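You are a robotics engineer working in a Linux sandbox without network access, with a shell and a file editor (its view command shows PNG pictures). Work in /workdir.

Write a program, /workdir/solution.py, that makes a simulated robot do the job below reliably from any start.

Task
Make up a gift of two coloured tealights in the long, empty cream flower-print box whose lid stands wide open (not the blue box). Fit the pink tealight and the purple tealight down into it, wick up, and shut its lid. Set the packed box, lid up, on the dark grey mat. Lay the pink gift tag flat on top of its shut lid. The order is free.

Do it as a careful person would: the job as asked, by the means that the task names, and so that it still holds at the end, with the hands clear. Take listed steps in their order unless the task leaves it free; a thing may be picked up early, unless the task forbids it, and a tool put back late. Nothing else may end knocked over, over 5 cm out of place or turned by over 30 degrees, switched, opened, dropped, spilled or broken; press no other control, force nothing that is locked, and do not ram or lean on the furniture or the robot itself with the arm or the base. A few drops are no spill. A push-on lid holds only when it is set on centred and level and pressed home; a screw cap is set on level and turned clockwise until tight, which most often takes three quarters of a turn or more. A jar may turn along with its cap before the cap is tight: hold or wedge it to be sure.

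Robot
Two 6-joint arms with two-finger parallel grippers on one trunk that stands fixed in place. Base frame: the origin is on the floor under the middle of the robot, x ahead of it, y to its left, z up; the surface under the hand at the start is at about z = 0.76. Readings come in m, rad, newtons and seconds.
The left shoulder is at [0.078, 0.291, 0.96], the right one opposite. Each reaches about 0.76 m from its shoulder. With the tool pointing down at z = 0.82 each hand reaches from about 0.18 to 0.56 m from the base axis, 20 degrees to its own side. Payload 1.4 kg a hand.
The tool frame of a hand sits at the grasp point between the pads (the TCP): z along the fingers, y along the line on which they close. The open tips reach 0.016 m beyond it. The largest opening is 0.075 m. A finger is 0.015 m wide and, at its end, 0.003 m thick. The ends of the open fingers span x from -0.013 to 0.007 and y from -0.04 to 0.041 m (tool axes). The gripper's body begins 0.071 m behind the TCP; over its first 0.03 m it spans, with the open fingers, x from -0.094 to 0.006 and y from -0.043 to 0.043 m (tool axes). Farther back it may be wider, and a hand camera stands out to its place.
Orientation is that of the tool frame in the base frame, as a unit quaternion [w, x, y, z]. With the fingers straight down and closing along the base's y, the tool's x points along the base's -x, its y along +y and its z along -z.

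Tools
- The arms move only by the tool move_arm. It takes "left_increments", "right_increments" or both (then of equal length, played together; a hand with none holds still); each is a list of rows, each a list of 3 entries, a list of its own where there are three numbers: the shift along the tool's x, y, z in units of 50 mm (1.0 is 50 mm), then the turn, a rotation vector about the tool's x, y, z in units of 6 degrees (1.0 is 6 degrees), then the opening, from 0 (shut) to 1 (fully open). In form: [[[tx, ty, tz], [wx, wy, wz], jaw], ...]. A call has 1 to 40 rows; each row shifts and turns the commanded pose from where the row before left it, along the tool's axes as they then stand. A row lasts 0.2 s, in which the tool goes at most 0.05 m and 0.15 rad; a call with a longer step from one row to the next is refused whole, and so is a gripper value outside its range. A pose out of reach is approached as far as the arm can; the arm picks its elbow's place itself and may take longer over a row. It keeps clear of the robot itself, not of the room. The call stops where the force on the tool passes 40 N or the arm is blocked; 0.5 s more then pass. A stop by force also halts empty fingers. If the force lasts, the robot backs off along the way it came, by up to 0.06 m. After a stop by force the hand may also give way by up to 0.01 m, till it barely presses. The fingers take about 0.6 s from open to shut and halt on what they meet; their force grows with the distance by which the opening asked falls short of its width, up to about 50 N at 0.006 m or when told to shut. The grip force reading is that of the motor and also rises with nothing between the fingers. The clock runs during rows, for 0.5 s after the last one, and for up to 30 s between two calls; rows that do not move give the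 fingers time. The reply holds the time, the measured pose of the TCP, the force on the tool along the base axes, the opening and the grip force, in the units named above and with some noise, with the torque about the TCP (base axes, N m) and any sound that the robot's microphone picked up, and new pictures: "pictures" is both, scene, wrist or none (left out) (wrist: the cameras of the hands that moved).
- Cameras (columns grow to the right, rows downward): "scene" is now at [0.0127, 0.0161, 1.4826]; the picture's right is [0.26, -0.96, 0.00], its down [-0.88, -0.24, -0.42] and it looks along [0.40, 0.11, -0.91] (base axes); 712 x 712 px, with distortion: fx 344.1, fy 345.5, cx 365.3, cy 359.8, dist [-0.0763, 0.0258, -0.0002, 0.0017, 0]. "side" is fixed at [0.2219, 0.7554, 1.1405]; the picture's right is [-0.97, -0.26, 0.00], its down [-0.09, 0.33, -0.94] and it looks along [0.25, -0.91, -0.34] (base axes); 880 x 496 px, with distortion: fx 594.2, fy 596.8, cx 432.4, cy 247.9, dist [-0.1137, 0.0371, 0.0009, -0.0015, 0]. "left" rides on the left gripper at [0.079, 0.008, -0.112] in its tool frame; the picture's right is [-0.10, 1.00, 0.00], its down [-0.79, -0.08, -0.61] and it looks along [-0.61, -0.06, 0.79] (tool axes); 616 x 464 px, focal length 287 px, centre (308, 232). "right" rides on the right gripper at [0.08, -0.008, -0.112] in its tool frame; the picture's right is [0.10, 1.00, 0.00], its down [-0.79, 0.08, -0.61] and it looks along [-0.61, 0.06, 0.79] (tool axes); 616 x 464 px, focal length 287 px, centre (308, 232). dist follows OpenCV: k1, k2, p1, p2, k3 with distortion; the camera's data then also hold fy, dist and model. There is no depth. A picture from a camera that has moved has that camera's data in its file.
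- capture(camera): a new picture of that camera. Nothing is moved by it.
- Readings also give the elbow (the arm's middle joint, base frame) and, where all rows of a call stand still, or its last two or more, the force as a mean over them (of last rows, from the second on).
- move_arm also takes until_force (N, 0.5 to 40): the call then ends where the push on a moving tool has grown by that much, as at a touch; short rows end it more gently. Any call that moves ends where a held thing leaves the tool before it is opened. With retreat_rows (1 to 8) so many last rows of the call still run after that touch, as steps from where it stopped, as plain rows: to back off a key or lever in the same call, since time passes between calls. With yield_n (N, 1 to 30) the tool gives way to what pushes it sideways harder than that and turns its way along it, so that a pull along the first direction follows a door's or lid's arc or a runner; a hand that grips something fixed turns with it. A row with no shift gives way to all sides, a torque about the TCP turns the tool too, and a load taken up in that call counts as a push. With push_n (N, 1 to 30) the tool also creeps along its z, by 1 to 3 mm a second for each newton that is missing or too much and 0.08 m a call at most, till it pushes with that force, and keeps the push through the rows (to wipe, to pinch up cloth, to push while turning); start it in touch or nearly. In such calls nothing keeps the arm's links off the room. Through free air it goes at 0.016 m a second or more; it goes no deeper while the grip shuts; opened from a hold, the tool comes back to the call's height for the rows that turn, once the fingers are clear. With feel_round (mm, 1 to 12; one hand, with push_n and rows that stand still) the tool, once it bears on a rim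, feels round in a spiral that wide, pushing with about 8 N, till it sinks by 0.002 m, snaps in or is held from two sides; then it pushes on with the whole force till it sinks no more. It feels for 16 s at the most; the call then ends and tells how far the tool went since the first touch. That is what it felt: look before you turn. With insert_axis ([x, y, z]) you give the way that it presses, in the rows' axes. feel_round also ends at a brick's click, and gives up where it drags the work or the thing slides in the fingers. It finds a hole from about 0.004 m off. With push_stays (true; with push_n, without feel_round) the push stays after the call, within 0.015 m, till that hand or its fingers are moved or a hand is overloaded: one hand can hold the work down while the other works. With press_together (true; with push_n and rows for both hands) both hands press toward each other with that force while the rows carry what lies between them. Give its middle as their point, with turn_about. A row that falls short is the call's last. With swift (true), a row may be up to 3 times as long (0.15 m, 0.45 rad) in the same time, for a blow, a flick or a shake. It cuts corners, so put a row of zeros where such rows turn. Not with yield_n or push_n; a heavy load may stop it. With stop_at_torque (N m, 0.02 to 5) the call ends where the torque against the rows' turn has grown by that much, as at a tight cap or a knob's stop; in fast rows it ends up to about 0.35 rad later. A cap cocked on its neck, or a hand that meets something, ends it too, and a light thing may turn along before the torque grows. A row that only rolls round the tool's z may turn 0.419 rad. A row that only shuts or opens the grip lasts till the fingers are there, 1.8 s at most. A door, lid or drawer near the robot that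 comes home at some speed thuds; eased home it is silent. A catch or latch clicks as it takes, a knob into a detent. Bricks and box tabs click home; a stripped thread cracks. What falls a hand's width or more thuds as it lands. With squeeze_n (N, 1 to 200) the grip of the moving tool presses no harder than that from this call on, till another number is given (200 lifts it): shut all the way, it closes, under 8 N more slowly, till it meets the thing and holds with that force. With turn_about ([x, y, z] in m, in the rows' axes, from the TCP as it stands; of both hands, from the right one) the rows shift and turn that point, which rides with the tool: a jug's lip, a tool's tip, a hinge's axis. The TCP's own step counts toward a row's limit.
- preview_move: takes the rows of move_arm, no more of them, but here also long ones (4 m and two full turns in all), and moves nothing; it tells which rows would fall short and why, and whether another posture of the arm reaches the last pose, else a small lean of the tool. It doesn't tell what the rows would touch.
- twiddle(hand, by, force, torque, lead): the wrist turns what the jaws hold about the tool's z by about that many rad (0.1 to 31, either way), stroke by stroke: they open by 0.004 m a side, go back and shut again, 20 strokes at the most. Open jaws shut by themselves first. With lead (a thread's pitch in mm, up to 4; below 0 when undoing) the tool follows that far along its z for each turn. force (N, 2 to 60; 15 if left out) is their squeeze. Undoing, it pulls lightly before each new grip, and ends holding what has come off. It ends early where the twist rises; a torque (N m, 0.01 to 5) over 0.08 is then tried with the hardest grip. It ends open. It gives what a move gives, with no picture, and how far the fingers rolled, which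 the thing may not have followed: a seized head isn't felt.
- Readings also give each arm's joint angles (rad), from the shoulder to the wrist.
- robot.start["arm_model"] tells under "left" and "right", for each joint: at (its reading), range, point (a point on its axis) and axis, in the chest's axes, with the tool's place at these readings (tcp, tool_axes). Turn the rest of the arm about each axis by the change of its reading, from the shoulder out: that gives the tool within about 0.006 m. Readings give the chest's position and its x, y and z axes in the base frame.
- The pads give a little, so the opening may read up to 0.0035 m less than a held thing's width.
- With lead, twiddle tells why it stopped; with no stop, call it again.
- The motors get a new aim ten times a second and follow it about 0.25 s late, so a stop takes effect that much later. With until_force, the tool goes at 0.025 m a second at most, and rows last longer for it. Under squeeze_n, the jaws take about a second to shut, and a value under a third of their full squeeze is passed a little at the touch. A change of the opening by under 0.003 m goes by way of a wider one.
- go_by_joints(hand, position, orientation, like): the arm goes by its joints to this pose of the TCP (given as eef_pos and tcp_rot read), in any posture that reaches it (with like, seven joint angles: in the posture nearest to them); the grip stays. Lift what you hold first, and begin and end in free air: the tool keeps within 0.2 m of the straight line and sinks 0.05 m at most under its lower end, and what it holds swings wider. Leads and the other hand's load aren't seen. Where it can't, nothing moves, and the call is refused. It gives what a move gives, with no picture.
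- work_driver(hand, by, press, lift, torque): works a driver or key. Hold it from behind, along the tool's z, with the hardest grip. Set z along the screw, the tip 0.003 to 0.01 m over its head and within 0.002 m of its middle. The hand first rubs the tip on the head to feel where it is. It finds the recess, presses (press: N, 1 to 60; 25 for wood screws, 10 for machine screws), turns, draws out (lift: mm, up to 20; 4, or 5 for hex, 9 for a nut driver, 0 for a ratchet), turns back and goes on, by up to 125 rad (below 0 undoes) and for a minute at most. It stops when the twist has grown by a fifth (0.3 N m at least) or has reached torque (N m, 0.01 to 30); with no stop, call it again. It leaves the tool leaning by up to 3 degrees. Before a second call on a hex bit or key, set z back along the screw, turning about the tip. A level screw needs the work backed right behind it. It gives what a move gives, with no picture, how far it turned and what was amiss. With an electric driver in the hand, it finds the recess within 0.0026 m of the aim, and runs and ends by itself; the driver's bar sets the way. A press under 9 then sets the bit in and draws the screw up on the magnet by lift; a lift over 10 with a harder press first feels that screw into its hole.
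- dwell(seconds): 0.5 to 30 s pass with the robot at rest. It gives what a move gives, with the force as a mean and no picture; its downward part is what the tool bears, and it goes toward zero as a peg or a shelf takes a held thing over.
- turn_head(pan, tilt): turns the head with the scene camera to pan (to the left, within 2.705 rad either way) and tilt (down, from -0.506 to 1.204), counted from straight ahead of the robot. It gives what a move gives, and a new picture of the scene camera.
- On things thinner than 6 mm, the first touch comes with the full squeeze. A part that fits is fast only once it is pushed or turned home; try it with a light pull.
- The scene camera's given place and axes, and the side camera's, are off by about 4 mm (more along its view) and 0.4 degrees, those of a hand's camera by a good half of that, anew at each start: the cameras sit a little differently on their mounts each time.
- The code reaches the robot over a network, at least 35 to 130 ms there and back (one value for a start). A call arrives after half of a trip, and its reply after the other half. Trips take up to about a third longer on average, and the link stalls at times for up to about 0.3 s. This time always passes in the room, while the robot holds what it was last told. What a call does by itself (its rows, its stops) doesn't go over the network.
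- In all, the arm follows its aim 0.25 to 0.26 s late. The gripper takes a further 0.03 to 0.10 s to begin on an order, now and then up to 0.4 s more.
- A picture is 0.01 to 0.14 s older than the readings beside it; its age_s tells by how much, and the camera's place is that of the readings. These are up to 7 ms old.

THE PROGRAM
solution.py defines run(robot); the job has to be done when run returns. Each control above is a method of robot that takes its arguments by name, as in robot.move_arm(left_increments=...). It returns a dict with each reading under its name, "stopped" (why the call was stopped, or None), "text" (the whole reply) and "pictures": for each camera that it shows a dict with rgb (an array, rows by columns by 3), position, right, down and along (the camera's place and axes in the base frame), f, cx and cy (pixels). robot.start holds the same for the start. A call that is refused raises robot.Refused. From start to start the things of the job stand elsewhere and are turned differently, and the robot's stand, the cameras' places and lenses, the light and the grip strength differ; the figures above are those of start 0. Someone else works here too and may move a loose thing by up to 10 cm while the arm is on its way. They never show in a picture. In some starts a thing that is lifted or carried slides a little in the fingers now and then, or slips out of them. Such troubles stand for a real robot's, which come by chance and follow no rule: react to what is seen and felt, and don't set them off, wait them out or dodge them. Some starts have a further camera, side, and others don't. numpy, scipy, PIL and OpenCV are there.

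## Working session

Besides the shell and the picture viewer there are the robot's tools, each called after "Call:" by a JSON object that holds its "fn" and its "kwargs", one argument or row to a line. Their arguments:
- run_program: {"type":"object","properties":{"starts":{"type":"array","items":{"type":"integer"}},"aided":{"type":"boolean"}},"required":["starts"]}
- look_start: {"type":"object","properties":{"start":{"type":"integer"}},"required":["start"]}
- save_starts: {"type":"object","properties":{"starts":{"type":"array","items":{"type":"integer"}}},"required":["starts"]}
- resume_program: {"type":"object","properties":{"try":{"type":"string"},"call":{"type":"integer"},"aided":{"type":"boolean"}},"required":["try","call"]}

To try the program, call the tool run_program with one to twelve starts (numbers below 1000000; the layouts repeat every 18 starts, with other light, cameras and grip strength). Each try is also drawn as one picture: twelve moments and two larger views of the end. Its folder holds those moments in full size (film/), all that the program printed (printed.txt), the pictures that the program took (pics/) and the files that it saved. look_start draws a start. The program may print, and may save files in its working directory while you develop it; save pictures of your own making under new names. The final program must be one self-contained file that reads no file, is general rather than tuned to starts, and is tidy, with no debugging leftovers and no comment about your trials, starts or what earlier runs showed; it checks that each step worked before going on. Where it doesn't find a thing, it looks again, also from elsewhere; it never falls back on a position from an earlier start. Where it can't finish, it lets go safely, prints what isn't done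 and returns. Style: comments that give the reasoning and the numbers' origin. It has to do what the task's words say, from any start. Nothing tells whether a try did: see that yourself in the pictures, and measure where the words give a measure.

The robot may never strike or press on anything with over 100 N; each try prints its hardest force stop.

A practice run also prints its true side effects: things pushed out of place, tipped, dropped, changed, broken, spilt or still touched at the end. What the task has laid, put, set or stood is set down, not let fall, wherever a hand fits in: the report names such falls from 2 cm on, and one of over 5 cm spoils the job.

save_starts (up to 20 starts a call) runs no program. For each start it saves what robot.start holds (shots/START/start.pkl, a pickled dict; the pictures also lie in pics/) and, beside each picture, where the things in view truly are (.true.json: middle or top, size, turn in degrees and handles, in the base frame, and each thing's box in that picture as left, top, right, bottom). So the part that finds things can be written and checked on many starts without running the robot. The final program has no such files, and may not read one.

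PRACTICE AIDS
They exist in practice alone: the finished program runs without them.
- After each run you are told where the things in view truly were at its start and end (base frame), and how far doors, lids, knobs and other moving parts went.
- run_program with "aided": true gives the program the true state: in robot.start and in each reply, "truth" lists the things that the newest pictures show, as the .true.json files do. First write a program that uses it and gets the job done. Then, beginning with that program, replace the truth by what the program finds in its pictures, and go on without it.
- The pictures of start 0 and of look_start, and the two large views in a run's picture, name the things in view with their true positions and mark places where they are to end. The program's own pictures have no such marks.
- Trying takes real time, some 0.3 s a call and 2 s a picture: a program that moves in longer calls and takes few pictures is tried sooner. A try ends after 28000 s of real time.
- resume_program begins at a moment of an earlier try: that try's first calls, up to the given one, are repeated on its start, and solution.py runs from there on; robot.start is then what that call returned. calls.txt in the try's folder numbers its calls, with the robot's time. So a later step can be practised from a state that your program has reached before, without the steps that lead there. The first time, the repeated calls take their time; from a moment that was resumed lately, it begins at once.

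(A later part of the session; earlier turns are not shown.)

```bash
cd /workdir && cat src/b_vision.py
```

```text
# ---------------------------------------------------------------------------------------------
# What the things look like. A thing's frame is at the middle of its foot.
# ---------------------------------------------------------------------------------------------

def lid_frame(angle):
    """In the box's frame. The lid lies along its own y; its flaps hang along -z."""
    return pose(HINGE, X * angle)


def outline(kind, eye, lid):
    """The straight edges of a thing as (from, to, on_lid).

    eye is the camera in the thing's frame. All but the box's edges run anticlockwise as seen
    from above, so that the thing lies to their left.
    """
    if kind in LIGHTS:
        angles = np.linspace(0, 2 * math.pi, 33)
        # Corners a little outside the circle put each chord's middle on it.
        radius = WAX_RADIUS / math.cos(math.pi / 32)
        ring = [(radius * math.cos(a), radius * math.sin(a), LIGHT_HEIGHT) for a in angles]
        return [(a, b, False) for a, b in zip(ring, ring[1:])]
    rim = BOX[0] - WALL, BOX[1] - WALL, BOX[2]      # along the middle of the card
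    length, width, height = {"mat": MAT, "tag": TAG, "box": rim if lid else SHUT_BOX}[kind]
    corners = np.array([(1, -1, 0), (1, 1, 0), (-1, 1, 0), (-1, -1, 0)]) * (length / 2, width / 2, 0)
    edges = []
    for a, b in zip(corners, np.roll(corners, -1, axis=0)):
        along = (b - a) / np.linalg.norm(b - a)
        side_seen = (eye - a) @ np.cross(along, Z) > 0
        # A wall's foot counts where it shows 0.01 rad, or three pixels, apart from the rim.
        foot_seen = (eye - a) @ np.cross(along, Z) * height > 0.01 * (eye @ eye)
        if kind == "mat":                       # dark all over, so only its silhouette shows
            rise = 0.0004 if side_seen else height - 0.0004     # its edges are a little rounded
            edges.append((a + Z * rise, b + Z * rise, False))
        elif kind == "tag":                     # two of its corners are clipped by 12 mm
            edges.append((a + along * 0.013 + Z * height, b - along * 0.013 + Z * height, False))
        else:
            fold = lid > 0 and along[0] > 0.5
            if not (fold and side_seen):        # from behind, the fold is too faint
                rise = Z * (HINGE[2] if fold else height)
                edges.append((a + rise, b + rise, False))
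            if foot_seen:
                out = np.cross(along, Z) * (BOX[1] - width) / 2
                edges.append((a + out, b + out, False))
    if kind == "box" and lid:
        end = length / 2
        edges += [((-end, LID_WIDTH, 0), (end, LID_WIDTH, 0), True),
                  ((end, 0, 0), (end, LID_WIDTH, 0), True), ((-end, 0, 0), (-end, LID_WIDTH, 0), True)]
        if apply(inverse(lid_frame(lid)), eye)[2] > -FLAP:      # else the flap is cream on cream
            edges.append(((0.008 - end, LID_WIDTH - WALL, -FLAP), (end - 0.008, LID_WIDTH - WALL, -FLAP), True))
    return edges


def sample_edges(edges, spacing):
    """Points along edges, the edges' directions there, and which points ride on the lid."""
    points, directions, on_lid = [], [], []
    for a, b, moves in edges:
        a, b = np.array(a, float), np.array(b, float)
        length = np.linalg.norm(b - a)
        count = max(1, round(length / spacing))
        points += [a + (b - a) * (i + 0.5) / count for i in range(count)]
        directions += [(b - a) / length] * count
        on_lid += [moves] * count
    return np.array(points), np.array(directions), np.array(on_lid)


def with_lid(points, on_lid, angle):
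    return np.where(on_lid[:, None], apply(lid_frame(angle), points), points)


def thing_points(kind, lid):
    """Points round a thing's foot and along its upper edges."""
    points, _, on_lid = sample_edges(outline(kind, Z, lid), 0.01)
    return np.vstack([with_lid(points, on_lid, lid), points[~on_lid] * (1, 1, 0)])


def blocks(kind, lid):
    """A thing as solid blocks (frame, half sizes), for telling what hides what."""
    if kind in LIGHTS:      # three narrow blocks, turned against each other, stand for the disc
        half = (LIGHT_RADIUS, LIGHT_RADIUS / 2, LIGHT_HEIGHT / 2)
        return [(pose(Z * half[2], Z * a * DEG), half) for a in (0, 60, 120)]
    if kind != "box":       # the tag counts as 5 mm thick, so that it hides what it lies on
        half = np.array(MAT if kind == "mat" else (*TAG[:2], 0.005)) / 2
        return [(pose(Z * half[2]), half)]
    a, b, c, thin = (BOX[0] - WALL) / 2, (BOX[1] - WALL) / 2, BOX[2] / 2, 1e-4
    result = [(pose(), (a, b, thin)),
              (lid_frame(lid) @ pose(Y * LID_WIDTH / 2), (a, LID_WIDTH / 2, thin)),
              (lid_frame(lid) @ pose((0, LID_WIDTH - WALL, -FLAP / 2)), (a, thin, FLAP / 2))]
    for sign in (1, -1):
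        result += [(pose((0, sign * b, c)), (a, thin, c)), (pose((sign * a, 0, c)), (thin, b, c)),
                   (lid_frame(lid) @ pose((sign * (a - WALL), 0.021, -FLAP / 2)), (thin, 0.016, FLAP / 2))]
    return result


def behind(frame, half, eye, points):
    """Which points a block hides from the eye. A point on the block's near face is not hidden."""
    eye, points = apply(inverse(frame), eye), apply(inverse(frame), points)
    rays = points - eye + 1e-12
    crossings = np.stack([(-np.array(half) - eye) / rays, (np.array(half) - eye) / rays])
    enter, leave = crossings.min(axis=0).max(axis=1), crossings.max(axis=0).min(axis=1)
    return (enter < leave) & (enter > 0) & ((1 - enter) * np.linalg.norm(rays, axis=1) > 0.003)


def finger_outline(opening):
    """The silhouette of both fingertips in the tool's frame, as the hand's camera shows it."""
    edges = []
    for sign in (1, -1):
        corners = [(x, sign * (opening / 2 + y), z) for x, y, z in FINGER_CORNERS][::sign]
        edges += [(a, b, False) for a, b in zip(corners, corners[1:])]
    return edges


def ramp(value, zero, one):
    return np.clip((value - zero) / (one - zero), 0, 1)


class View:
    """One picture, with the arm's joint readings and opening if a hand's camera took it."""

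    def __init__(self, camera, picture, q=None, opening=None):
        self.camera, self.q, self.opening = camera, q, opening
        self.given = np.eye(4)
        self.given[:3] = np.column_stack([picture[k] for k in ("right", "down", "along", "position")])
        self.focal = np.array([picture["f"], picture.get("fy", picture["f"])])
        self.centre = np.array([picture["cx"], picture["cy"]]) - 0.5    # to pixel middles
        self.lens = picture.get("dist", np.zeros(5))
        self.rgb = cv2.GaussianBlur(np.asarray(picture["rgb"], np.float32), (0, 0), 0.7)
        self.clear = np.ones(self.rgb.shape[:2], np.float32)
        if q is not None:
            self.hide_gripper()
        self.weigh_colours()

    def hide_gripper(self):
        """The fingers and the body, traced in the hand's picture with a margin of some pixels."""
        half = self.opening / FULL_OPENING
        for sign in (1, -1):
            finger = [(76 * half - 18, 174), (76 * half + 22, 174), (160 * half + 110, 300),
                      (160 * half + 110, 464), (60 * half - 22, 464)]
            cv2.fillPoly(self.clear, [np.int32([(308 + sign * u, v) for u, v in finger])], 0)
        self.clear[310:, 80:540] = 0

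    def weigh_colours(self):
        """Log brightness, redness and blueness against the white desk.

        That takes out each camera's exposure and cast. The desk is what is bright, and of that
        the less blue part, since the grid pad is lavender.
        """
        logs = np.log(self.rgb + 6)
        planes = np.dstack([logs.mean(axis=2), logs[..., 0] - logs[..., 1], logs[..., 2] - logs[..., 1]])
        x, y = np.meshgrid(np.arange(0.15, 0.75, 0.008), np.arange(-0.55, 0.55, 0.008))
        pixels = self.project(self.given, np.column_stack([x.ravel(), y.ravel(), x.ravel() * 0 + TABLE]))
        desk = self.pick(planes, pixels)[self.pick(self.clear, pixels) > 0.99]
        if len(desk) < 50:
            desk = planes[::4, ::4].reshape(-1, 3)
        desk = desk[desk[:, 0] >= np.percentile(desk[:, 0], 55)]
        white = np.median(desk[:, 0]), np.median(desk[:, 1]), np.percentile(desk[:, 2], 35)
        self.bright, self.red, self.blue = np.moveaxis(planes - np.float32(white), 2, 0)

    def project(self, camera_pose, points):
        local = apply(inverse(camera_pose), points)
        flat = local[..., :2] / np.maximum(local[..., 2:], 1e-3)
        x, y = flat[..., 0], flat[..., 1]
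        k1, k2, p1, p2, k3 = self.lens
        r2 = np.minimum(x * x + y * y, 4)       # the lens model holds only within the picture
        scale = 1 + r2 * (k1 + r2 * (k2 + r2 * k3)) + 2 * (p1 * y + p2 * x)
        return np.stack([x * scale + p2 * r2, y * scale + p1 * r2], axis=-1) * self.focal + self.centre

    @staticmethod
    def pick(image, pixels):
        """The image's values at these pixels; 0 outside it."""
        grid = np.float32(np.clip(pixels, -9, 9999))
        values = cv2.remap(image, grid.reshape(-1, grid.shape[-2], 2), None, cv2.INTER_LINEAR)
        return values.reshape(grid.shape[:-1] + image.shape[2:])

    def likeness(self, kind):
        """From 0 to 1, how well each pixel has the thing's colour.

        Measured (bright, red, blue): mat (-0.8, -0.06, 0.05), pink wax (0, 0.14, 0.08), tag
        (0, 0.19, 0.08), purple wax (-0.15, 0.03, 0.16), the box's flap (-0.16, 0.03, -0.04).
        Not wanted: grid pad (0, -0.02, 0.05), peach paper (-0.1, 0.09, -0.07), and the pink ink
        pad, which is far redder. Shade darkens the wax and deepens its colour.
        """
        bright, red, blue = self.bright, self.red, self.blue
        if kind == "mat":
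            like = (ramp(bright, -0.4, -0.55) * ramp(bright, -1.6, -1.3) * ramp(blue - red, 0, 0.04)
                    * ramp(red, -0.25, -0.17))
        elif kind == "purple":
            like = ramp(blue, 0.07, 0.11) * ramp(red, -0.04, -0.01) * ramp(blue - red, 0.02, 0.06)
        elif kind == "box":
            like = (ramp(red - blue, 0.02, 0.06) * ramp(red - blue, 0.25, 0.18) * ramp(red, -0.03, 0)
                    * ramp(bright, -0.65, -0.45))
        else:
            like = (ramp(red, 0.05, 0.09) * ramp(red, 0.45, 0.35) * ramp(blue, -0.03, 0.01)
                    * ramp(red - blue, -0.03, 0.01))
        return np.float32(like * (1 if kind == "mat" else ramp(bright, -1.3, -1.0)) * self.clear)

    def flowers(self, pixels, step):
        """From 0 to 1, how well a grid of pixels step apart shows small spots on bright card."""
        window = (2 * round(0.007 / step) + 1,) * 2         # a flower is up to 12 mm across
        paleness = self.pick(self.bright - np.hypot(self.red, self.blue), pixels)
        ground = cv2.morphologyEx(paleness, cv2.MORPH_CLOSE, np.ones(window))
        spots = cv2.blur(np.minimum(ground - paleness, 0.2), window)
        return np.float32(ramp(spots, 0.025, 0.05) * ramp(ground, -0.25, -0.15) * self.pick(self.clear, pixels))

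    def room(self, camera_pose, points):
        """How far each point lies from whatever is not plain white desk: an edge, a colour, the pad."""
        step, corner = 0.003, np.array([0, -0.6])
        cells = corner + np.dstack(np.meshgrid(np.arange(250), np.arange(400))) * step
        pixels = self.project(camera_pose, np.dstack([cells, np.full(cells.shape[:2], TABLE)]))
        bright, red, blue, clear = (cv2.blur(self.pick(plane, pixels), (2, 2))
                                    for plane in (self.bright, self.red, self.blue, self.clear))
        plain = (bright > -0.4) & (np.hypot(*np.gradient(bright)) < 0.03) & (np.hypot(red, blue) < 0.045)
        room = cv2.distanceTransform(np.uint8(plain & (clear > 0.99)), cv2.DIST_L2, 5) * step
        return self.pick(room, (points[..., :2] - corner) / step)

    def find_edges(self, kind, pixels, normals, reach):
        """How far along each normal the best edge lies, within reach pixels; NaN if there is none.

        The normals point into the thing, which is darker, redder or bluer than what is round it.
        The box is seen against all sorts of things, so there any change of colour counts.
        """
        steps = np.arange(-reach - 1, reach + 1.01, 0.25)
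        lines = pixels[:, None] + steps[None, :, None] * normals[:, None]
        # Each picture is scaled so that a slope of 1 a pixel is well over its grain.
        if kind == "box":
            image = np.dstack([self.bright / 0.05, self.red / 0.04, self.blue / 0.04])
        elif kind in ("mat", "fingers"):
            image = self.rgb.mean(axis=2) / -10
        else:
            image = (self.blue if kind == "purple" else self.red) / 0.012
        sideways = normals[:, None, ::-1] * (1, -1)
        profile = np.mean([self.pick(image, lines + sideways * k) for k in (-1.5, 0, 1.5)], axis=0)
        slope = profile[:, 4:] - profile[:, :-4]
        if kind == "box":
            slope = np.linalg.norm(slope, axis=2)
        peak = (slope[:, 1:-1] >= slope[:, :-2]) & (slope[:, 1:-1] > slope[:, 2:])
        steps, slope, rows = steps[3:-3], slope[:, 1:-1] * peak, np.arange(len(pixels))
        expected, width = np.zeros(len(pixels)), reach + 1
        if reach > 6:       # from afar, the whole outline first slides to where it meets most edges
            slides = np.mgrid[-reach:reach, -reach:reach].reshape(2, -1).T
            slides = slides[np.hypot(*slides.T) < reach - 1]
            meets = np.clip(slope, 0, 2) * (self.pick(self.clear, lines[:, 3:-3]) if kind == "mat" else 1)
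            meets = cv2.dilate(meets, np.ones((1, 11 + 2 * (reach // 8))))  # an outline so far off is also warped
            score = meets[rows, np.int32((slides @ normals.T - steps[0]) * 4)].mean(axis=1)
            slide = slides[(score * (1 - 0.2 * (slides ** 2).sum(axis=1) / reach ** 2)).argmax()]
            expected, width = normals @ slide, 4
        slope = slope * (np.abs(steps - expected[:, None]) < width)
        best = (slope * (1 - 0.5 * ((steps - expected[:, None]) / width) ** 2)).argmax(axis=1)
        return np.where(slope[rows, best] > 1, steps[best], np.nan)


def search(view, camera_pose, kind, centre, reach, foot, lid, heading=None):
    """The three likeliest places (score, pose) of an upright thing within reach of centre.

    If a heading is given, the thing is turned by 45 degrees from it at most.

    The picture is laid out flat at the heights of the thing's template points; the template is
    then tried at every cell and heading. Coloured things are that colour inside and not round
    about. The box is its long edges, and a flap of plain cream card, which no other box has.
    """
    step, margin = (0.0025 if reach > 0.2 else 0.0015), 0.11
    pad = round(margin / step)
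    size = 2 * round(reach / step) + 1
    ticks = (np.arange(size + 2 * pad) - pad - size // 2) * step
    cells = np.dstack(np.meshgrid(centre[0] + ticks, centre[1] + ticks, indexing="ij"))
    like, layers = view.likeness(kind), {}

    def layer(height):
        if height not in layers:
< truncated lines 269-276 >
... colour, 1: edge along x, 2: along y), weight
    if kind == "box" and lid:
        end, side, tip = BOX[0] / 2, BOX[1] / 2, apply(lid_frame(lid), Y * LID_WIDTH)
        flap = apply(lid_frame(lid), (0, LID_WIDTH, -FLAP))
        for x in np.linspace(-0.072, 0.072, 10):
            template += [(point + X * x, 1, 0.015) for point in (Y * side + Z * BOX[2], tip, flap)]
            template += [(X * x + HINGE, 1, 0.005), (X * x + (tip + flap) / 2, 0, 0.02)]
        for x in (-end, end):
            template += [((x, y, BOX[2]), 2, 0.03) for y in (-0.01, 0.002, 0.014)]
            template += [(X * x + (tip + flap) / 2, 2, 0.06), (X * x * 1.15 + (tip + flap) / 2, 0, -0.06)]
            template += [(point + X * x * 1.15, 1, -0.03) for point in (Y * side + Z * BOX[2], tip)]
        headings = np.arange(0, 360, 3) * DEG
    elif kind in LIGHTS:
        for a in np.arange(12) * 30 * DEG:
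            template += [((r * math.cos(a), r * math.sin(a), LIGHT_HEIGHT), 0, weight / 12)
                         for r, weight in ((0.007, 0.4), (0.0135, 0.6), (0.025, -1.3))]
        headings = [0.0]
    else:
        length, width, height = {"mat": MAT, "tag": TAG, "box": SHUT_BOX}[kind]
        for grow, weight in ((-0.016, 0.35), (-0.005, 0.65), (0.006, -1.0)):
            corners = np.array([(1, -1), (1, 1), (-1, 1), (-1, -1)]) * (length / 2 + grow, width / 2 + grow)
            corners = np.column_stack([corners, [height] * 4])
            ring = sample_edges([(a, b, False) for a, b in zip(corners, np.roll(corners, -1, axis=0))], 0.02)[0]
            template += [(point, 0, weight / len(ring)) for point in ring]
        headings = np.arange(0, 180, 4) * DEG
    if heading is not None and kind in ("mat", "box"):
        headings = heading + np.arange(-45, 46, 3) * DEG

    best, best_heading = np.full((size, size), -1, np.float32), np.zeros((size, size))
    for heading in headings:
        cos, sin, maps = math.cos(heading), math.sin(heading), {}
        score = np.zeros((size, size), np.float32)
        for (x, y, z), what, weight in template:
            key = round(z, 3), what
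            if key not in maps:
                colour, (gx, gy) = layer(key[0])
                if what:    # a clean edge changes by 0.08 a cell or more across and not along
                    across, along = np.abs(gy * cos - gx * sin), np.abs(gx * cos + gy * sin)
                    colour = np.clip((across - along if what == 1 else along - across) / 0.08, 0, 1)
                maps[key] = colour
            i, j = pad + round((x * cos - y * sin) / step), pad + round((x * sin + y * cos) / step)
            score += weight * maps[key][i:i + size, j:j + size]
        best_heading[score > best] = heading
        best = np.maximum(best, score)
    best[cells[pad:-pad, pad:-pad, 0] < CHEST_PLATE[0]] = -1        # the plate is as dark as the mat
    found = []
    for _ in range(3):
        i, j = np.unravel_index(best.argmax(), best.shape)
        found.append((float(best[i, j]), pose((*cells[i + pad, j + pad], foot), Z * best_heading[i, j])))
        cv2.circle(best, (int(j), int(i)), round(0.008 / step if kind == "box" else 0.02 / step), -1, -1)
    return found


# ---------------------------------------------------------------------------------------------
# The filter: the arms' errors, the cameras' mounts and the things' poses in one state
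# ---------------------------------------------------------------------------------------------

# Spreads before anything is seen. Arm: six joint offsets (the tool is "2 to 6 degrees" off), the
# shoulder's shift and tilt, the sag of three joints under the arm's weight, and a last shift and
# turn for the play in the gears, which holds only near one posture.
ARM_SPREAD = [0.03] * 6 + [0.006] * 3 + [0.015] * 2 + [0.012] * 3 + [0.0012] * 3 + [0.005] * 3
PLAY = slice(14, 20)
HAND_MOUNT_SPREAD = [0.002, 0.002, 0.003] + [0.003] * 3
MOUNT_SPREAD = {"scene": [0.004, 0.004, 0.006] + [0.007] * 3,
                "left": HAND_MOUNT_SPREAD, "right": HAND_MOUNT_SPREAD}

Fit = namedtuple("Fit", "world support seen surprise")


class World:
    """What is believed. A thing's state is a small shift and turn from its anchor, and a lid angle."""

    def __init__(self, lid=LID_OPEN):
        parts = {("arm", side): ARM_SPREAD for side in SIDES}
        parts.update({("mount", camera): spread for camera, spread in MOUNT_SPREAD.items()})
        parts.update({name: [0] * 7 for name in THINGS})
        parts["swell"] = [1]        # of a whole outline in one picture, in standard deviations
        self.index, start = {}, 0
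        for key, spread in parts.items():
            self.index[key] = np.arange(start, start + len(spread))
            start += len(spread)
        self.state = np.zeros(start)
        self.state[self.index["box"][6]] = lid      # it is exactly 0 once the lid has caught
        self.cov = np.diag(np.concatenate(list(parts.values())) ** 2)
        self.anchor = {}        # in the base frame; for a held thing in its holder's tool frame
        self.holder = {}
        self.last_q = {}

    def fork(self):
        return copy.deepcopy(self)

    def part(self, key):
        return self.state[self.index[key]]

    def reset(self, key, values, spread):
        index = self.index[key]
        self.state[index] = values
        self.cov[index], self.cov[:, index] = 0, 0
        self.cov[index, index] = spread ** 2

    # ----- arms and cameras

    def joint_errors(self, side, q):
        """Offsets, and sag in proportion to each joint's lever (0.3 m counts as one)."""
        errors = self.part(("arm", side))
        hand = 0.17 * math.sin(q[1] + q[2] + q[3])
        forearm = hand + FOREARM * math.sin(q[1] + q[2] - FOREARM_BEND)
        levers = np.array([forearm + UPPER_ARM * math.sin(q[1]) - 0.35, forearm - 0.2, hand]) / 0.3
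        return errors[:6] + np.concatenate([[0], errors[11:14] * levers, [0, 0]])

    def shoulder_error(self, side):
        errors = self.part(("arm", side))
        return pose(shoulder(side) + errors[6:9], (*errors[9:11], 0)) @ pose(-shoulder(side))

    def play(self, side):
        errors = self.part(("arm", side))[PLAY]
        return pose(errors[:3], errors[3:])

    def tool(self, side, q):
        """Where the tool truly is at these readings."""
        return self.shoulder_error(side) @ forward(side, q + self.joint_errors(side, q)) @ self.play(side)

    def readings(self, side, tool):
        """The readings at which the tool truly has this pose, and the reach to spare."""
        q, spare = backward(side, inverse(self.shoulder_error(side)) @ tool @ inverse(self.play(side)))
        return q - self.joint_errors(side, q - self.joint_errors(side, q)), spare

    def camera(self, view):
        errors = self.part(("mount", view.camera))
        frame = view.given
        if view.q is not None:
            frame = self.tool(view.camera, view.q) @ inverse(forward(view.camera, view.q)) @ frame
        return frame @ pose(errors[:3], errors[3:])

    def note_posture(self, side, q):
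        """The play is forgotten as the joints move on: most of it within half a radian."""
        keep = math.exp(-np.linalg.norm(q - self.last_q.get(side, q)) / 0.4)
        index = self.index["arm", side][PLAY]
        self.state[index] *= keep
        self.cov[index] *= keep
        self.cov[:, index] *= keep
        self.cov[index, index] += (1 - keep ** 2) * np.array(ARM_SPREAD[PLAY]) ** 2
        self.last_q[side] = q

    def let_lid_swing(self):
        """An open lid sways by some degrees at the lightest touch."""
        index = self.index["box"][6]
        self.cov[index, index] += 0.04 ** 2 * (self.lid != 0)

    # ----- things

    def put(self, name, frame, spread, lid=None, holder=None):
        """Believe a thing to be at frame, give or take spread (shift, turn and lid, in its axes)."""
        lid = self.lid if lid is None else lid
        free = [1] * 5 + [name not in LIGHTS, name == "box" and lid != 0]
        self.reset(name, [0] * 6 + [lid], np.array(spread) * free)
        self.anchor[name] = frame
        self.holder[name] = holder

    def forget(self, name):
        self.anchor.pop(name, None)
        self.holder.pop(name, None)

    @property
    def lid(self):
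        return self.part("box")[6]

    def hold(self, name):
        """A thing's pose in the frame of its anchor's parent: the base, or the tool that holds it."""
        state = self.part(name)
        return self.anchor[name] @ pose(state[:3], state[3:6])

    def thing(self, name):
        side = self.holder[name]
        return self.hold(name) if side is None else self.tool(side, self.last_q[side]) @ self.hold(name)

    def gap(self, points, skip=None):
        """The least distance from these points to a thing that lies on the desk.

        An open lid gives way at a touch, so it counts as standing at its stop.
        """
        least, lid = 1.0, LID_STOP if self.lid > 100 * DEG else self.lid
        for name in self.anchor:
            if name != skip and self.holder[name] is None:
                local = apply(inverse(self.thing(name)), points)
                if np.linalg.norm(local, axis=1).min() < 0.15:      # no thing is so large
                    for frame, half in blocks(name, lid):
                        outside = np.maximum(np.abs(apply(inverse(frame), local)) - half, 0)
                        least = min(least, np.linalg.norm(outside, axis=1).min())
        return least

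    def hidden(self, view, points, name):
        """Which of these points of one thing lie outside the picture or behind something."""
        camera = self.camera(view)
        result = view.pick(view.clear, view.project(camera, points)) < 0.99
        if name in LIGHTS and self.holder[name] == view.camera:
            result[:] = False       # it lies between the pads, as does the camera
        result |= behind(pose(Z * (CHEST_PLATE[2] - 0.03)), (*CHEST_PLATE[:2], 0.035), camera[:3, 3], points)
        for other in self.anchor:
            if other != name or name == "box":
                for frame, half in blocks(other, self.lid):
                    grown = np.array(half) + (0 if other == name else (0.002, 0.002, 0))
                    result |= behind(self.thing(other) @ frame, grown, camera[:3, 3], points)
        return result

    def fit(self, view, name, reaches):
        """Pull a copy of the belief onto a thing's edges (an iterated Kalman update).

        reaches are the ever shorter distances, in pixels, within which edges are sought. The
        result tells the share of the expected edge points that were found, how many those were,
        and how far the belief had to bend (squared, in standard deviations).
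        """
        world = self.fork()
        active = [self.index["swell"], self.index["mount", view.camera]]
        if name != "fingers":
            active.append(self.index[name])
            if view.q is not None and self.holder[name] is None:
                active.append(self.index["arm", view.camera])
        active = np.concatenate(active)
        active = active[self.cov[active, active] > 0]

        def frame():
            return world.tool(view.camera, view.q) if name == "fingers" else world.thing(name)

        def pixels(points, on_lid):
            local = with_lid(points + outward * world.part("swell"), on_lid, world.lid)
            return view.project(world.camera(view), apply(frame(), local))

        eye = apply(inverse(frame()), world.camera(view)[:3, 3])
        if name == "fingers":
            points, directions, on_lid = sample_edges(finger_outline(view.opening), 0.0015)
        else:
            points, directions, on_lid = sample_edges(outline(name, eye, world.lid), 0.004)
            seen = ~world.hidden(view, apply(frame(), with_lid(points, on_lid, world.lid)), name)
            points, directions, on_lid = points[seen], directions[seen], on_lid[seen]
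        # Blur moves a coloured outline in or out by half a pixel; a tealight's rim, which may or
        # may not mirror the wax, by 0.4 mm more.
        pixel = np.linalg.norm(eye) / view.focal[0]
        swell = 0 if name in ("box", "fingers") else pixel / 2 + 0.0004 * (name in LIGHTS)
        outward = np.cross(directions, Z) * swell
        if len(points) < 10:
            return Fit(self, 0.0, len(points), 0.0)
        # Neighbouring points share their errors: all of them together count as some eight
        # measurements of 0.35 pixels each.
        variance = 0.35 ** 2 * len(points) / 8
        prior = self.cov[np.ix_(active, active)]
        for reach in reaches:
            here = pixels(points, on_lid)
            tangents = pixels(points + directions * 1e-4, on_lid) - here
            normals = tangents[:, ::-1] * (1, -1) / np.linalg.norm(tangents, axis=1)[:, None]
            gaps = view.find_edges(name, here, normals, reach)
            found = np.isfinite(gaps)
            targets = here + normals * np.nan_to_num(gaps)[:, None]
            slopes = np.zeros((len(points), len(active)))
            for column, k in enumerate(active):
                world.state[k] += 1e-4
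                slopes[:, column] = ((pixels(points, on_lid) - here) * normals).sum(axis=1) / 1e-4
                world.state[k] -= 1e-4
            aims = np.nan_to_num(gaps) + slopes @ (world.state - self.state)[active]
            misses = np.nan_to_num(gaps)
            for scale in (reach, reach / 2, reach / 3):     # stray edges lose their weight
                weights = found / variance / (1 + (misses / max(scale, 0.8)) ** 2) ** 2
                information = slopes.T @ (slopes * weights[:, None])
                system = np.eye(len(active)) + information @ prior
                pull = np.linalg.solve(system, slopes.T @ (weights * aims))
                misses = aims - slopes @ prior @ pull
            world.state = self.state + self.cov[:, active] @ pull
            world.state[self.index["box"][6]] = min(world.lid, LID_STOP)
        world.cov = self.cov - self.cov[:, active] @ np.linalg.solve(system, information) @ self.cov[active]
        world.cov = (world.cov + world.cov.T) / 2
        misses = ((targets - pixels(points, on_lid)) * normals).sum(axis=1)
        met = found & (np.abs(misses) < max(1.3, 0.0013 / pixel))     # the card has two edges 1 mm apart
        world.reset("swell", 0, 1)
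        return Fit(world, met.mean(), len(points), pull @ prior @ pull)

    def blur(self, view, name):
        """By how many pixels a thing's middle may be off in this view (one standard deviation)."""
        active = np.flatnonzero(self.cov.diagonal() > 0)

        def middle():
            return view.project(self.camera(view), self.thing(name)[:3, 3])

        here, slopes = middle(), np.zeros((2, len(self.state)))
        for k in active:
            self.state[k] += 1e-4
            slopes[:, k] = (middle() - here) / 1e-4
            self.state[k] -= 1e-4
        return math.sqrt(np.trace(slopes @ self.cov @ slopes.T))
```

```bash
cd /workdir && cat src/c_motion.py
```

```text
# ---------------------------------------------------------------------------------------------
# Moving one arm
# ---------------------------------------------------------------------------------------------

class Setback(Exception):
    """A step did not go as planned. The hands are freed and the desk is looked at afresh."""


class Arm:
    """Drives an arm along joint readings, ahead of its friction."""

    # By how much each joint trails its command, measured by moving it to and fro.
    FRICTION = np.array([0.003, 0.012, 0.009, 0.006, 0.005, 0.005])

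    def __init__(self, robot, side):
        self.robot, self.side = robot, side
        self.read(robot.start)
        self.command = self.q
        self.jaw = 1.0
        self.heard = ""
        self.lost = False

    def read(self, reply):
        self.q = backward(self.side, read_pose(reply, self.side))[0]
        self.opening = reply[self.side + "_grip_width"]

    def send(self, rows, aim=None, **options):
        """Friction and sag leave the tool up to 0.01 m from its aim; farther off, it is held up."""
        reply = self.robot.move_arm(**{self.side + "_increments": rows}, **options)
        self.read(reply)
        self.heard += str(reply.get("heard", ""))
        miss = np.eye(4) if aim is None else inverse(aim) @ forward(self.side, self.q)
        if reply["stopped"] or np.linalg.norm(miss[:3, 3]) > 0.022 or np.linalg.norm(turn_of(miss)) > 6 * DEG:
            self.command = self.q
            self.lost = "left the tool" in str(reply["stopped"])
            if not reply["stopped"]:
                # Going to where it stands resets the command, as a stop does. It is refused
                # only at the arm's limits, where the robot has done that itself.
                with contextlib.suppress(self.robot.Refused):
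                    self.robot.go_by_joints(hand=self.side, position=reply[self.side + "_eef_pos"],
                                            orientation=reply[self.side + "_tcp_rot"],
                                            like=reply[self.side + "_joint angles"])
            raise Setback(f"the {self.side} arm stopped: {reply['stopped'] or 'it fell short'}")
        return reply

    def grip(self, opening, **options):
        """Five still rows give the jaws the second that they take under a squeeze."""
        self.jaw = float(min(opening / FULL_OPENING, 1))
        self.send([[[0, 0, 0], [0, 0, 0], self.jaw]] * 5, **options)

    def follow(self, path, pressing=False):
        """Each joint's command leads it by three quarters of its friction, which never overshoots."""
        limit = 1.2 * self.FRICTION
        lead, stuck = np.clip(self.command - self.q, -limit, limit), self.q
        rows, last = [], forward(self.side, self.command)
        for q in path:
            way = np.sign(q - stuck) * (np.abs(q - stuck) > 0.0025)
            lead = np.where(way, way * np.maximum(0.75 * self.FRICTION, way * lead), lead)
            stuck = np.where(way, q, stuck)
            for tool in between(last, forward(self.side, q + lead), 0.048):
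                step, last = inverse(last) @ tool, tool
                rows.append([(step[:3, 3] / 0.05).tolist(), (turn_of(step) / (6 * DEG)).tolist(), self.jaw])
                if len(rows) == 40:
                    self.send(rows, last)
                    rows = []
        if rows:
            self.send(rows, last)
        self.command = path[-1] + lead
        if not pressing:    # in free air, half of what is missing is taken for sag and not for friction
            self.command = self.q + np.clip((self.command - self.q + lead) / 2, -limit, limit)


# ---------------------------------------------------------------------------------------------
# Choosing a hand, a grip and a place
# ---------------------------------------------------------------------------------------------

# tool: the tool's pose in the thing's frame. The jaws come at opening, hold width and let go
# to release. press is how far the tips are driven on into the desk.
Grip = namedtuple("Grip", "tool opening width release squeeze press cost")
# place: the thing's pose in its parent's frame (None: the base). approach: the shift from there
# to where the hand first stops and looks.
Goal = namedtuple("Goal", "parent place approach cost")

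LOOK_HEIGHT = 0.06      # over a grasp, the whole thing shows between and before the fingers
NEAR_HEIGHT = 0.022     # over a grasp or a goal, nothing touches yet
LANDING = 0.034         # tealights at this distance from the box's middle leave room for the fingers
INSERT_TILT = 28 * DEG


def grips_for(name, lid):
    """A lean gives reach; the costs prefer the leans at which the hand is farthest from trouble."""
    if name in LIGHTS:      # at half its height, so that the tips stay off the box's floor
        return [Grip(hand_pose((0.004 * math.tan(lean * DEG), 0, 0.007), 0, lean * DEG),
                     0.054, 2 * LIGHT_RADIUS, 0.0465, 12, 0, ((lean - 15) / 30) ** 2)
                for lean in range(0, 41, 5)]
    if name == "tag":       # 1 mm thick: the tips must sweep the desk, nearly flat on it
        return [Grip(hand_pose((x, 0, 0.0054 * math.sin(lean * DEG)), 0, lean * DEG), 0.066, TAG[1], 0.062,
                     10, 0.004, (lean / 10) ** 2 + (x / 0.025) ** 2)
                for x in (-0.018, 0, 0.018) for lean in (0, 5, 10)]
    if not lid:
        return [Grip(hand_pose((x, 0, 0.007), yaw, lean * DEG), 0.062, BOX[1], 0.056, 10, 0, (x / 0.06) ** 2)
                for x in (-0.06, 0, 0.06) for yaw in (0, math.pi) for lean in (0, 15, 30)]
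    # The open box is pinched by an end wall, farther from the lid the more the hand leans.
    return [Grip(hand_pose((end * (BOX[0] - WALL) / 2, lean * 0.00016, 0.007), 90 * DEG, lean * DEG),
                 0.021, WALL, 0.018, 20, 0, ((lean - 15) / 25) ** 2)
            for end in (1, -1) for lean in range(5, 36, 5)]


def turns_for(name):
    """The turns about its own upright that leave a thing the same."""
    step = 15 if name in LIGHTS else 180 if name == "tag" else 360
    return [pose(turn=Z * angle * DEG) for angle in range(0, 360, step)]


def light_goals(landings, rises):
    """A tealight has 1 mm of play a side, less than the arm's error.

    Tilted along the box, its round low edge enters first and centres it between the walls.
    It is let go 3 mm over the floor, or a little higher where the lower finger needs that, and
    settles some 18 mm beyond that edge. Turned by +90 degrees, the hand has its camera behind
    the lid, which then hides the opening.
    """
    return [Goal("box", pose((x - high * 0.018, 0.001, 0.004 + rise), -Y * high * INSERT_TILT)
                 @ pose(X * high * LIGHT_RADIUS, Z * turn * DEG), np.array([0, 0.02, 0.04]),
                 200 * rise + 2 * (turn > 0))
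            for x in landings for high in (1, -1) for turn in (90, -90) for rise in rises]


def tag_goals():
    """Best along the lid, with the fingers passing down on both sides of the box; else across it."""
    return [Goal("box", pose((x, 0, HINGE[2]), Z * turn * DEG), Z * 0.035, (x / 0.02) ** 2 + (turn % 180 > 0))
            for x in (-0.015, 0, 0.015) for turn in (0, 90, 180, 270)]


def place_of(world, goal):
    """A goal's place in the base frame, and the shift to its approach."""
    parent = np.eye(4) if goal.parent is None else world.thing(goal.parent)
    return parent @ goal.place, parent[:3, :3] @ goal.approach


def strain(world, side, *tools):
    """How near these poses come to the arm's limits; infinite where one is too near for corrections."""
    worst = 0
    for tool in tools:
        q, spare = world.readings(side, tool)
        room = min((q - JOINT_LOW).min(), (JOINT_HIGH - q).min())
        gap = body_gap(side, q) if spare > 0.006 and room > 0.06 else 0
        if gap < 0.012:
            return math.inf
        worst = max(worst, 0.008 / spare + 0.06 / room + 0.008 / gap)
    return worst


def best_way(world, side, name, ways, opening):
    """Of the ways (tool, shift to its approach, cost, label) the least cost and its label.

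    The fingers had better keep well off whatever else is there. A plan must leave them 1.5 mm,
    of which the real hold may use up 1 mm.
    """
    least_gap = 0.0005 if world.holder[name] else 0.0015
    ranked = [(cost + strain(world, side, tool, shifted(tool, approach)), k)
              for k, (tool, approach, cost, _) in enumerate(ways)]
    best = math.inf, None
    for cost, k in sorted(ranked):
        if cost >= best[0]:
            break
        gap = world.gap(apply(ways[k][0], hand_points(opening)), skip=name)
        if gap > least_gap and cost + 0.003 / gap < best[0]:
            best = cost + 0.003 / gap, ways[k][3]
    return best


def best_take(world, side, name, grip):
    """The cost, and the tool's pose in the thing's frame."""
    place = world.thing(name)
    return best_way(world, side, name, [(place @ turn @ grip.tool, Z * LOOK_HEIGHT, grip.cost, turn @ grip.tool)
                                        for turn in turns_for(name)], grip.opening)


def best_put(world, side, name, grip, goals):
    """The cost, and the goal. Tips that sweep the desk may also touch what the thing is put on."""
    places = [place_of(world, goal) for goal in goals]
    return best_way(world, side, name, [(shifted(place @ grip.tool, Z * grip.press), approach, goal.cost, goal)
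                                        for goal, (place, approach) in zip(goals, places)], grip.release)


def takes_for(world, name):
    """Every (cost, side, grip, tool in the thing's frame) by which a thing can be taken."""
    options = [(side, grip, best_take(world, side, name, grip))
               for side in SIDES for grip in grips_for(name, world.lid)]
    return [(cost, side, grip, tool) for side, grip, (cost, tool) in options if cost < math.inf]


def best_carry(world, name, takes, goals):
    """The least cost of taking a thing and putting it at one of the goals, and that take."""
    best = math.inf, None
    for take in sorted(takes, key=lambda take: take[0]):
        if take[0] < best[0]:
            cost = take[0] + best_put(world, take[1], name, take[2], goals)[0]
            if cost < best[0]:
                best = cost, take
    return best


# Where one fingertip of the wide open hand goes to shut the lid: forward and up from the hinge. It
# comes down behind the lid's stop, follows the lid round at 26 mm and presses 4 mm into its top.
LID_PATH = np.array([(0, -40, 60), (0, -40, 14), (0, -29, 14), (0, -14, 23), (0, 0, 26), (0, 13, 23),
                     (0, 22, 15), (0, 26, 8), (0, 27, 3), (0, 27, -3)]) * 0.001


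def best_lid_hand(world):
    """The cost, the side, and the tool's pose in the box's frame with that fingertip at the hinge."""
    box, best = world.thing("box"), (math.inf, None, None)
    for side, x, yaw, lean in itertools.product(SIDES, (0, -0.03, 0.03), (0, math.pi), (5, 15, 25)):
        tool = hand_pose(HINGE + (x, FULL_OPENING / 2, 0.0054 * math.sin(lean * DEG)), yaw, lean * DEG)
        cost = (strain(world, side, *(box @ shifted(tool, LID_PATH[k]) for k in (0, 1, -1)))
                + (x / 0.05) ** 2 + (lean / 40) ** 2)
        if cost < best[0]:
            best = cost, side, tool
    return best


def mat_goals(mat):
    """Every heading on the mat's middle, or up to 18 mm farther from the chest if that is near."""
    offsets = (0, 0.009, 0.018) if mat[0, 3] < CHEST_PLATE[0] + 0.11 else (0,)
    return [Goal("mat", inverse(mat) @ pose(mat[:3, 3] + (offset, 0, MAT[2]), Z * heading),
                 (offset, 0, 0.03) @ mat[:3, :3], 50 * offset)
            for offset in offsets for heading in np.arange(0, 360, 15) * DEG]


def box_goals(world, goals, loose):
    """Those of the box's goals where the work that remains can be done, with its cost added.

    A loose thing that no one hand can both take and put needs a stop on the way, which counts
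    as much as a very awkward pose.
    """
    free_takes = {name: takes_for(world, name) for name in loose}
    points, result = thing_points("box", world.lid and LID_STOP), []
    for goal in goals:
        future, place = world.fork(), place_of(world, goal)[0]
        future.forget("mat")
        if min(future.gap(apply(place, points), skip="box"), plate_gap(apply(place, points))) < 0.008:
            continue
        future = world.fork()
        future.put("box", place, [0] * 7)
        cost = goal.cost + (best_lid_hand(future)[0] if world.lid else 0)
        for name in loose:
            if cost < math.inf:
                future.put("box", place, [0] * 7, lid=0 if name == "tag" else world.lid)
                places = tag_goals() if name == "tag" else light_goals((LANDING, -LANDING), [0])
                crowded = distance(world.thing(name), place) < 0.17     # the box may be in the way
                takes = takes_for(future, name) if crowded else free_takes[name]
                direct = best_carry(future, name, takes, places)[0]
                anyhow = [(4, side, grip, None) for side in SIDES for grip in grips_for(name, 0)[::2]]
                cost += direct if direct < math.inf else best_carry(future, name, anyhow, places)[0]
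        if cost < math.inf:
            result.append(goal._replace(cost=cost))
    return result


def viewpoints(world, side, point, height):
    """(joint readings, tool) from which the hand's camera has a point before the fingers."""
    found = []
    for yaw, lean, away in itertools.product(range(-150, 181, 30), (-10, 5, 20, 35), (0.09, 0.13, 0.2)):
        # That ray lies 25 degrees over the camera's axis, clear of the fingers.
        tool = hand_pose(point, yaw * DEG, lean * DEG) @ pose((0.22 * away - 0.052, 0, TIP - away))
        x, _, z = apply(tool, hand_points(FULL_OPENING)).min(axis=0)
        if x > CHEST_PLATE[0] and z > TABLE + height and strain(world, side, tool) < 1:
            found.append((world.readings(side, tool)[0], tool))
    return found
```

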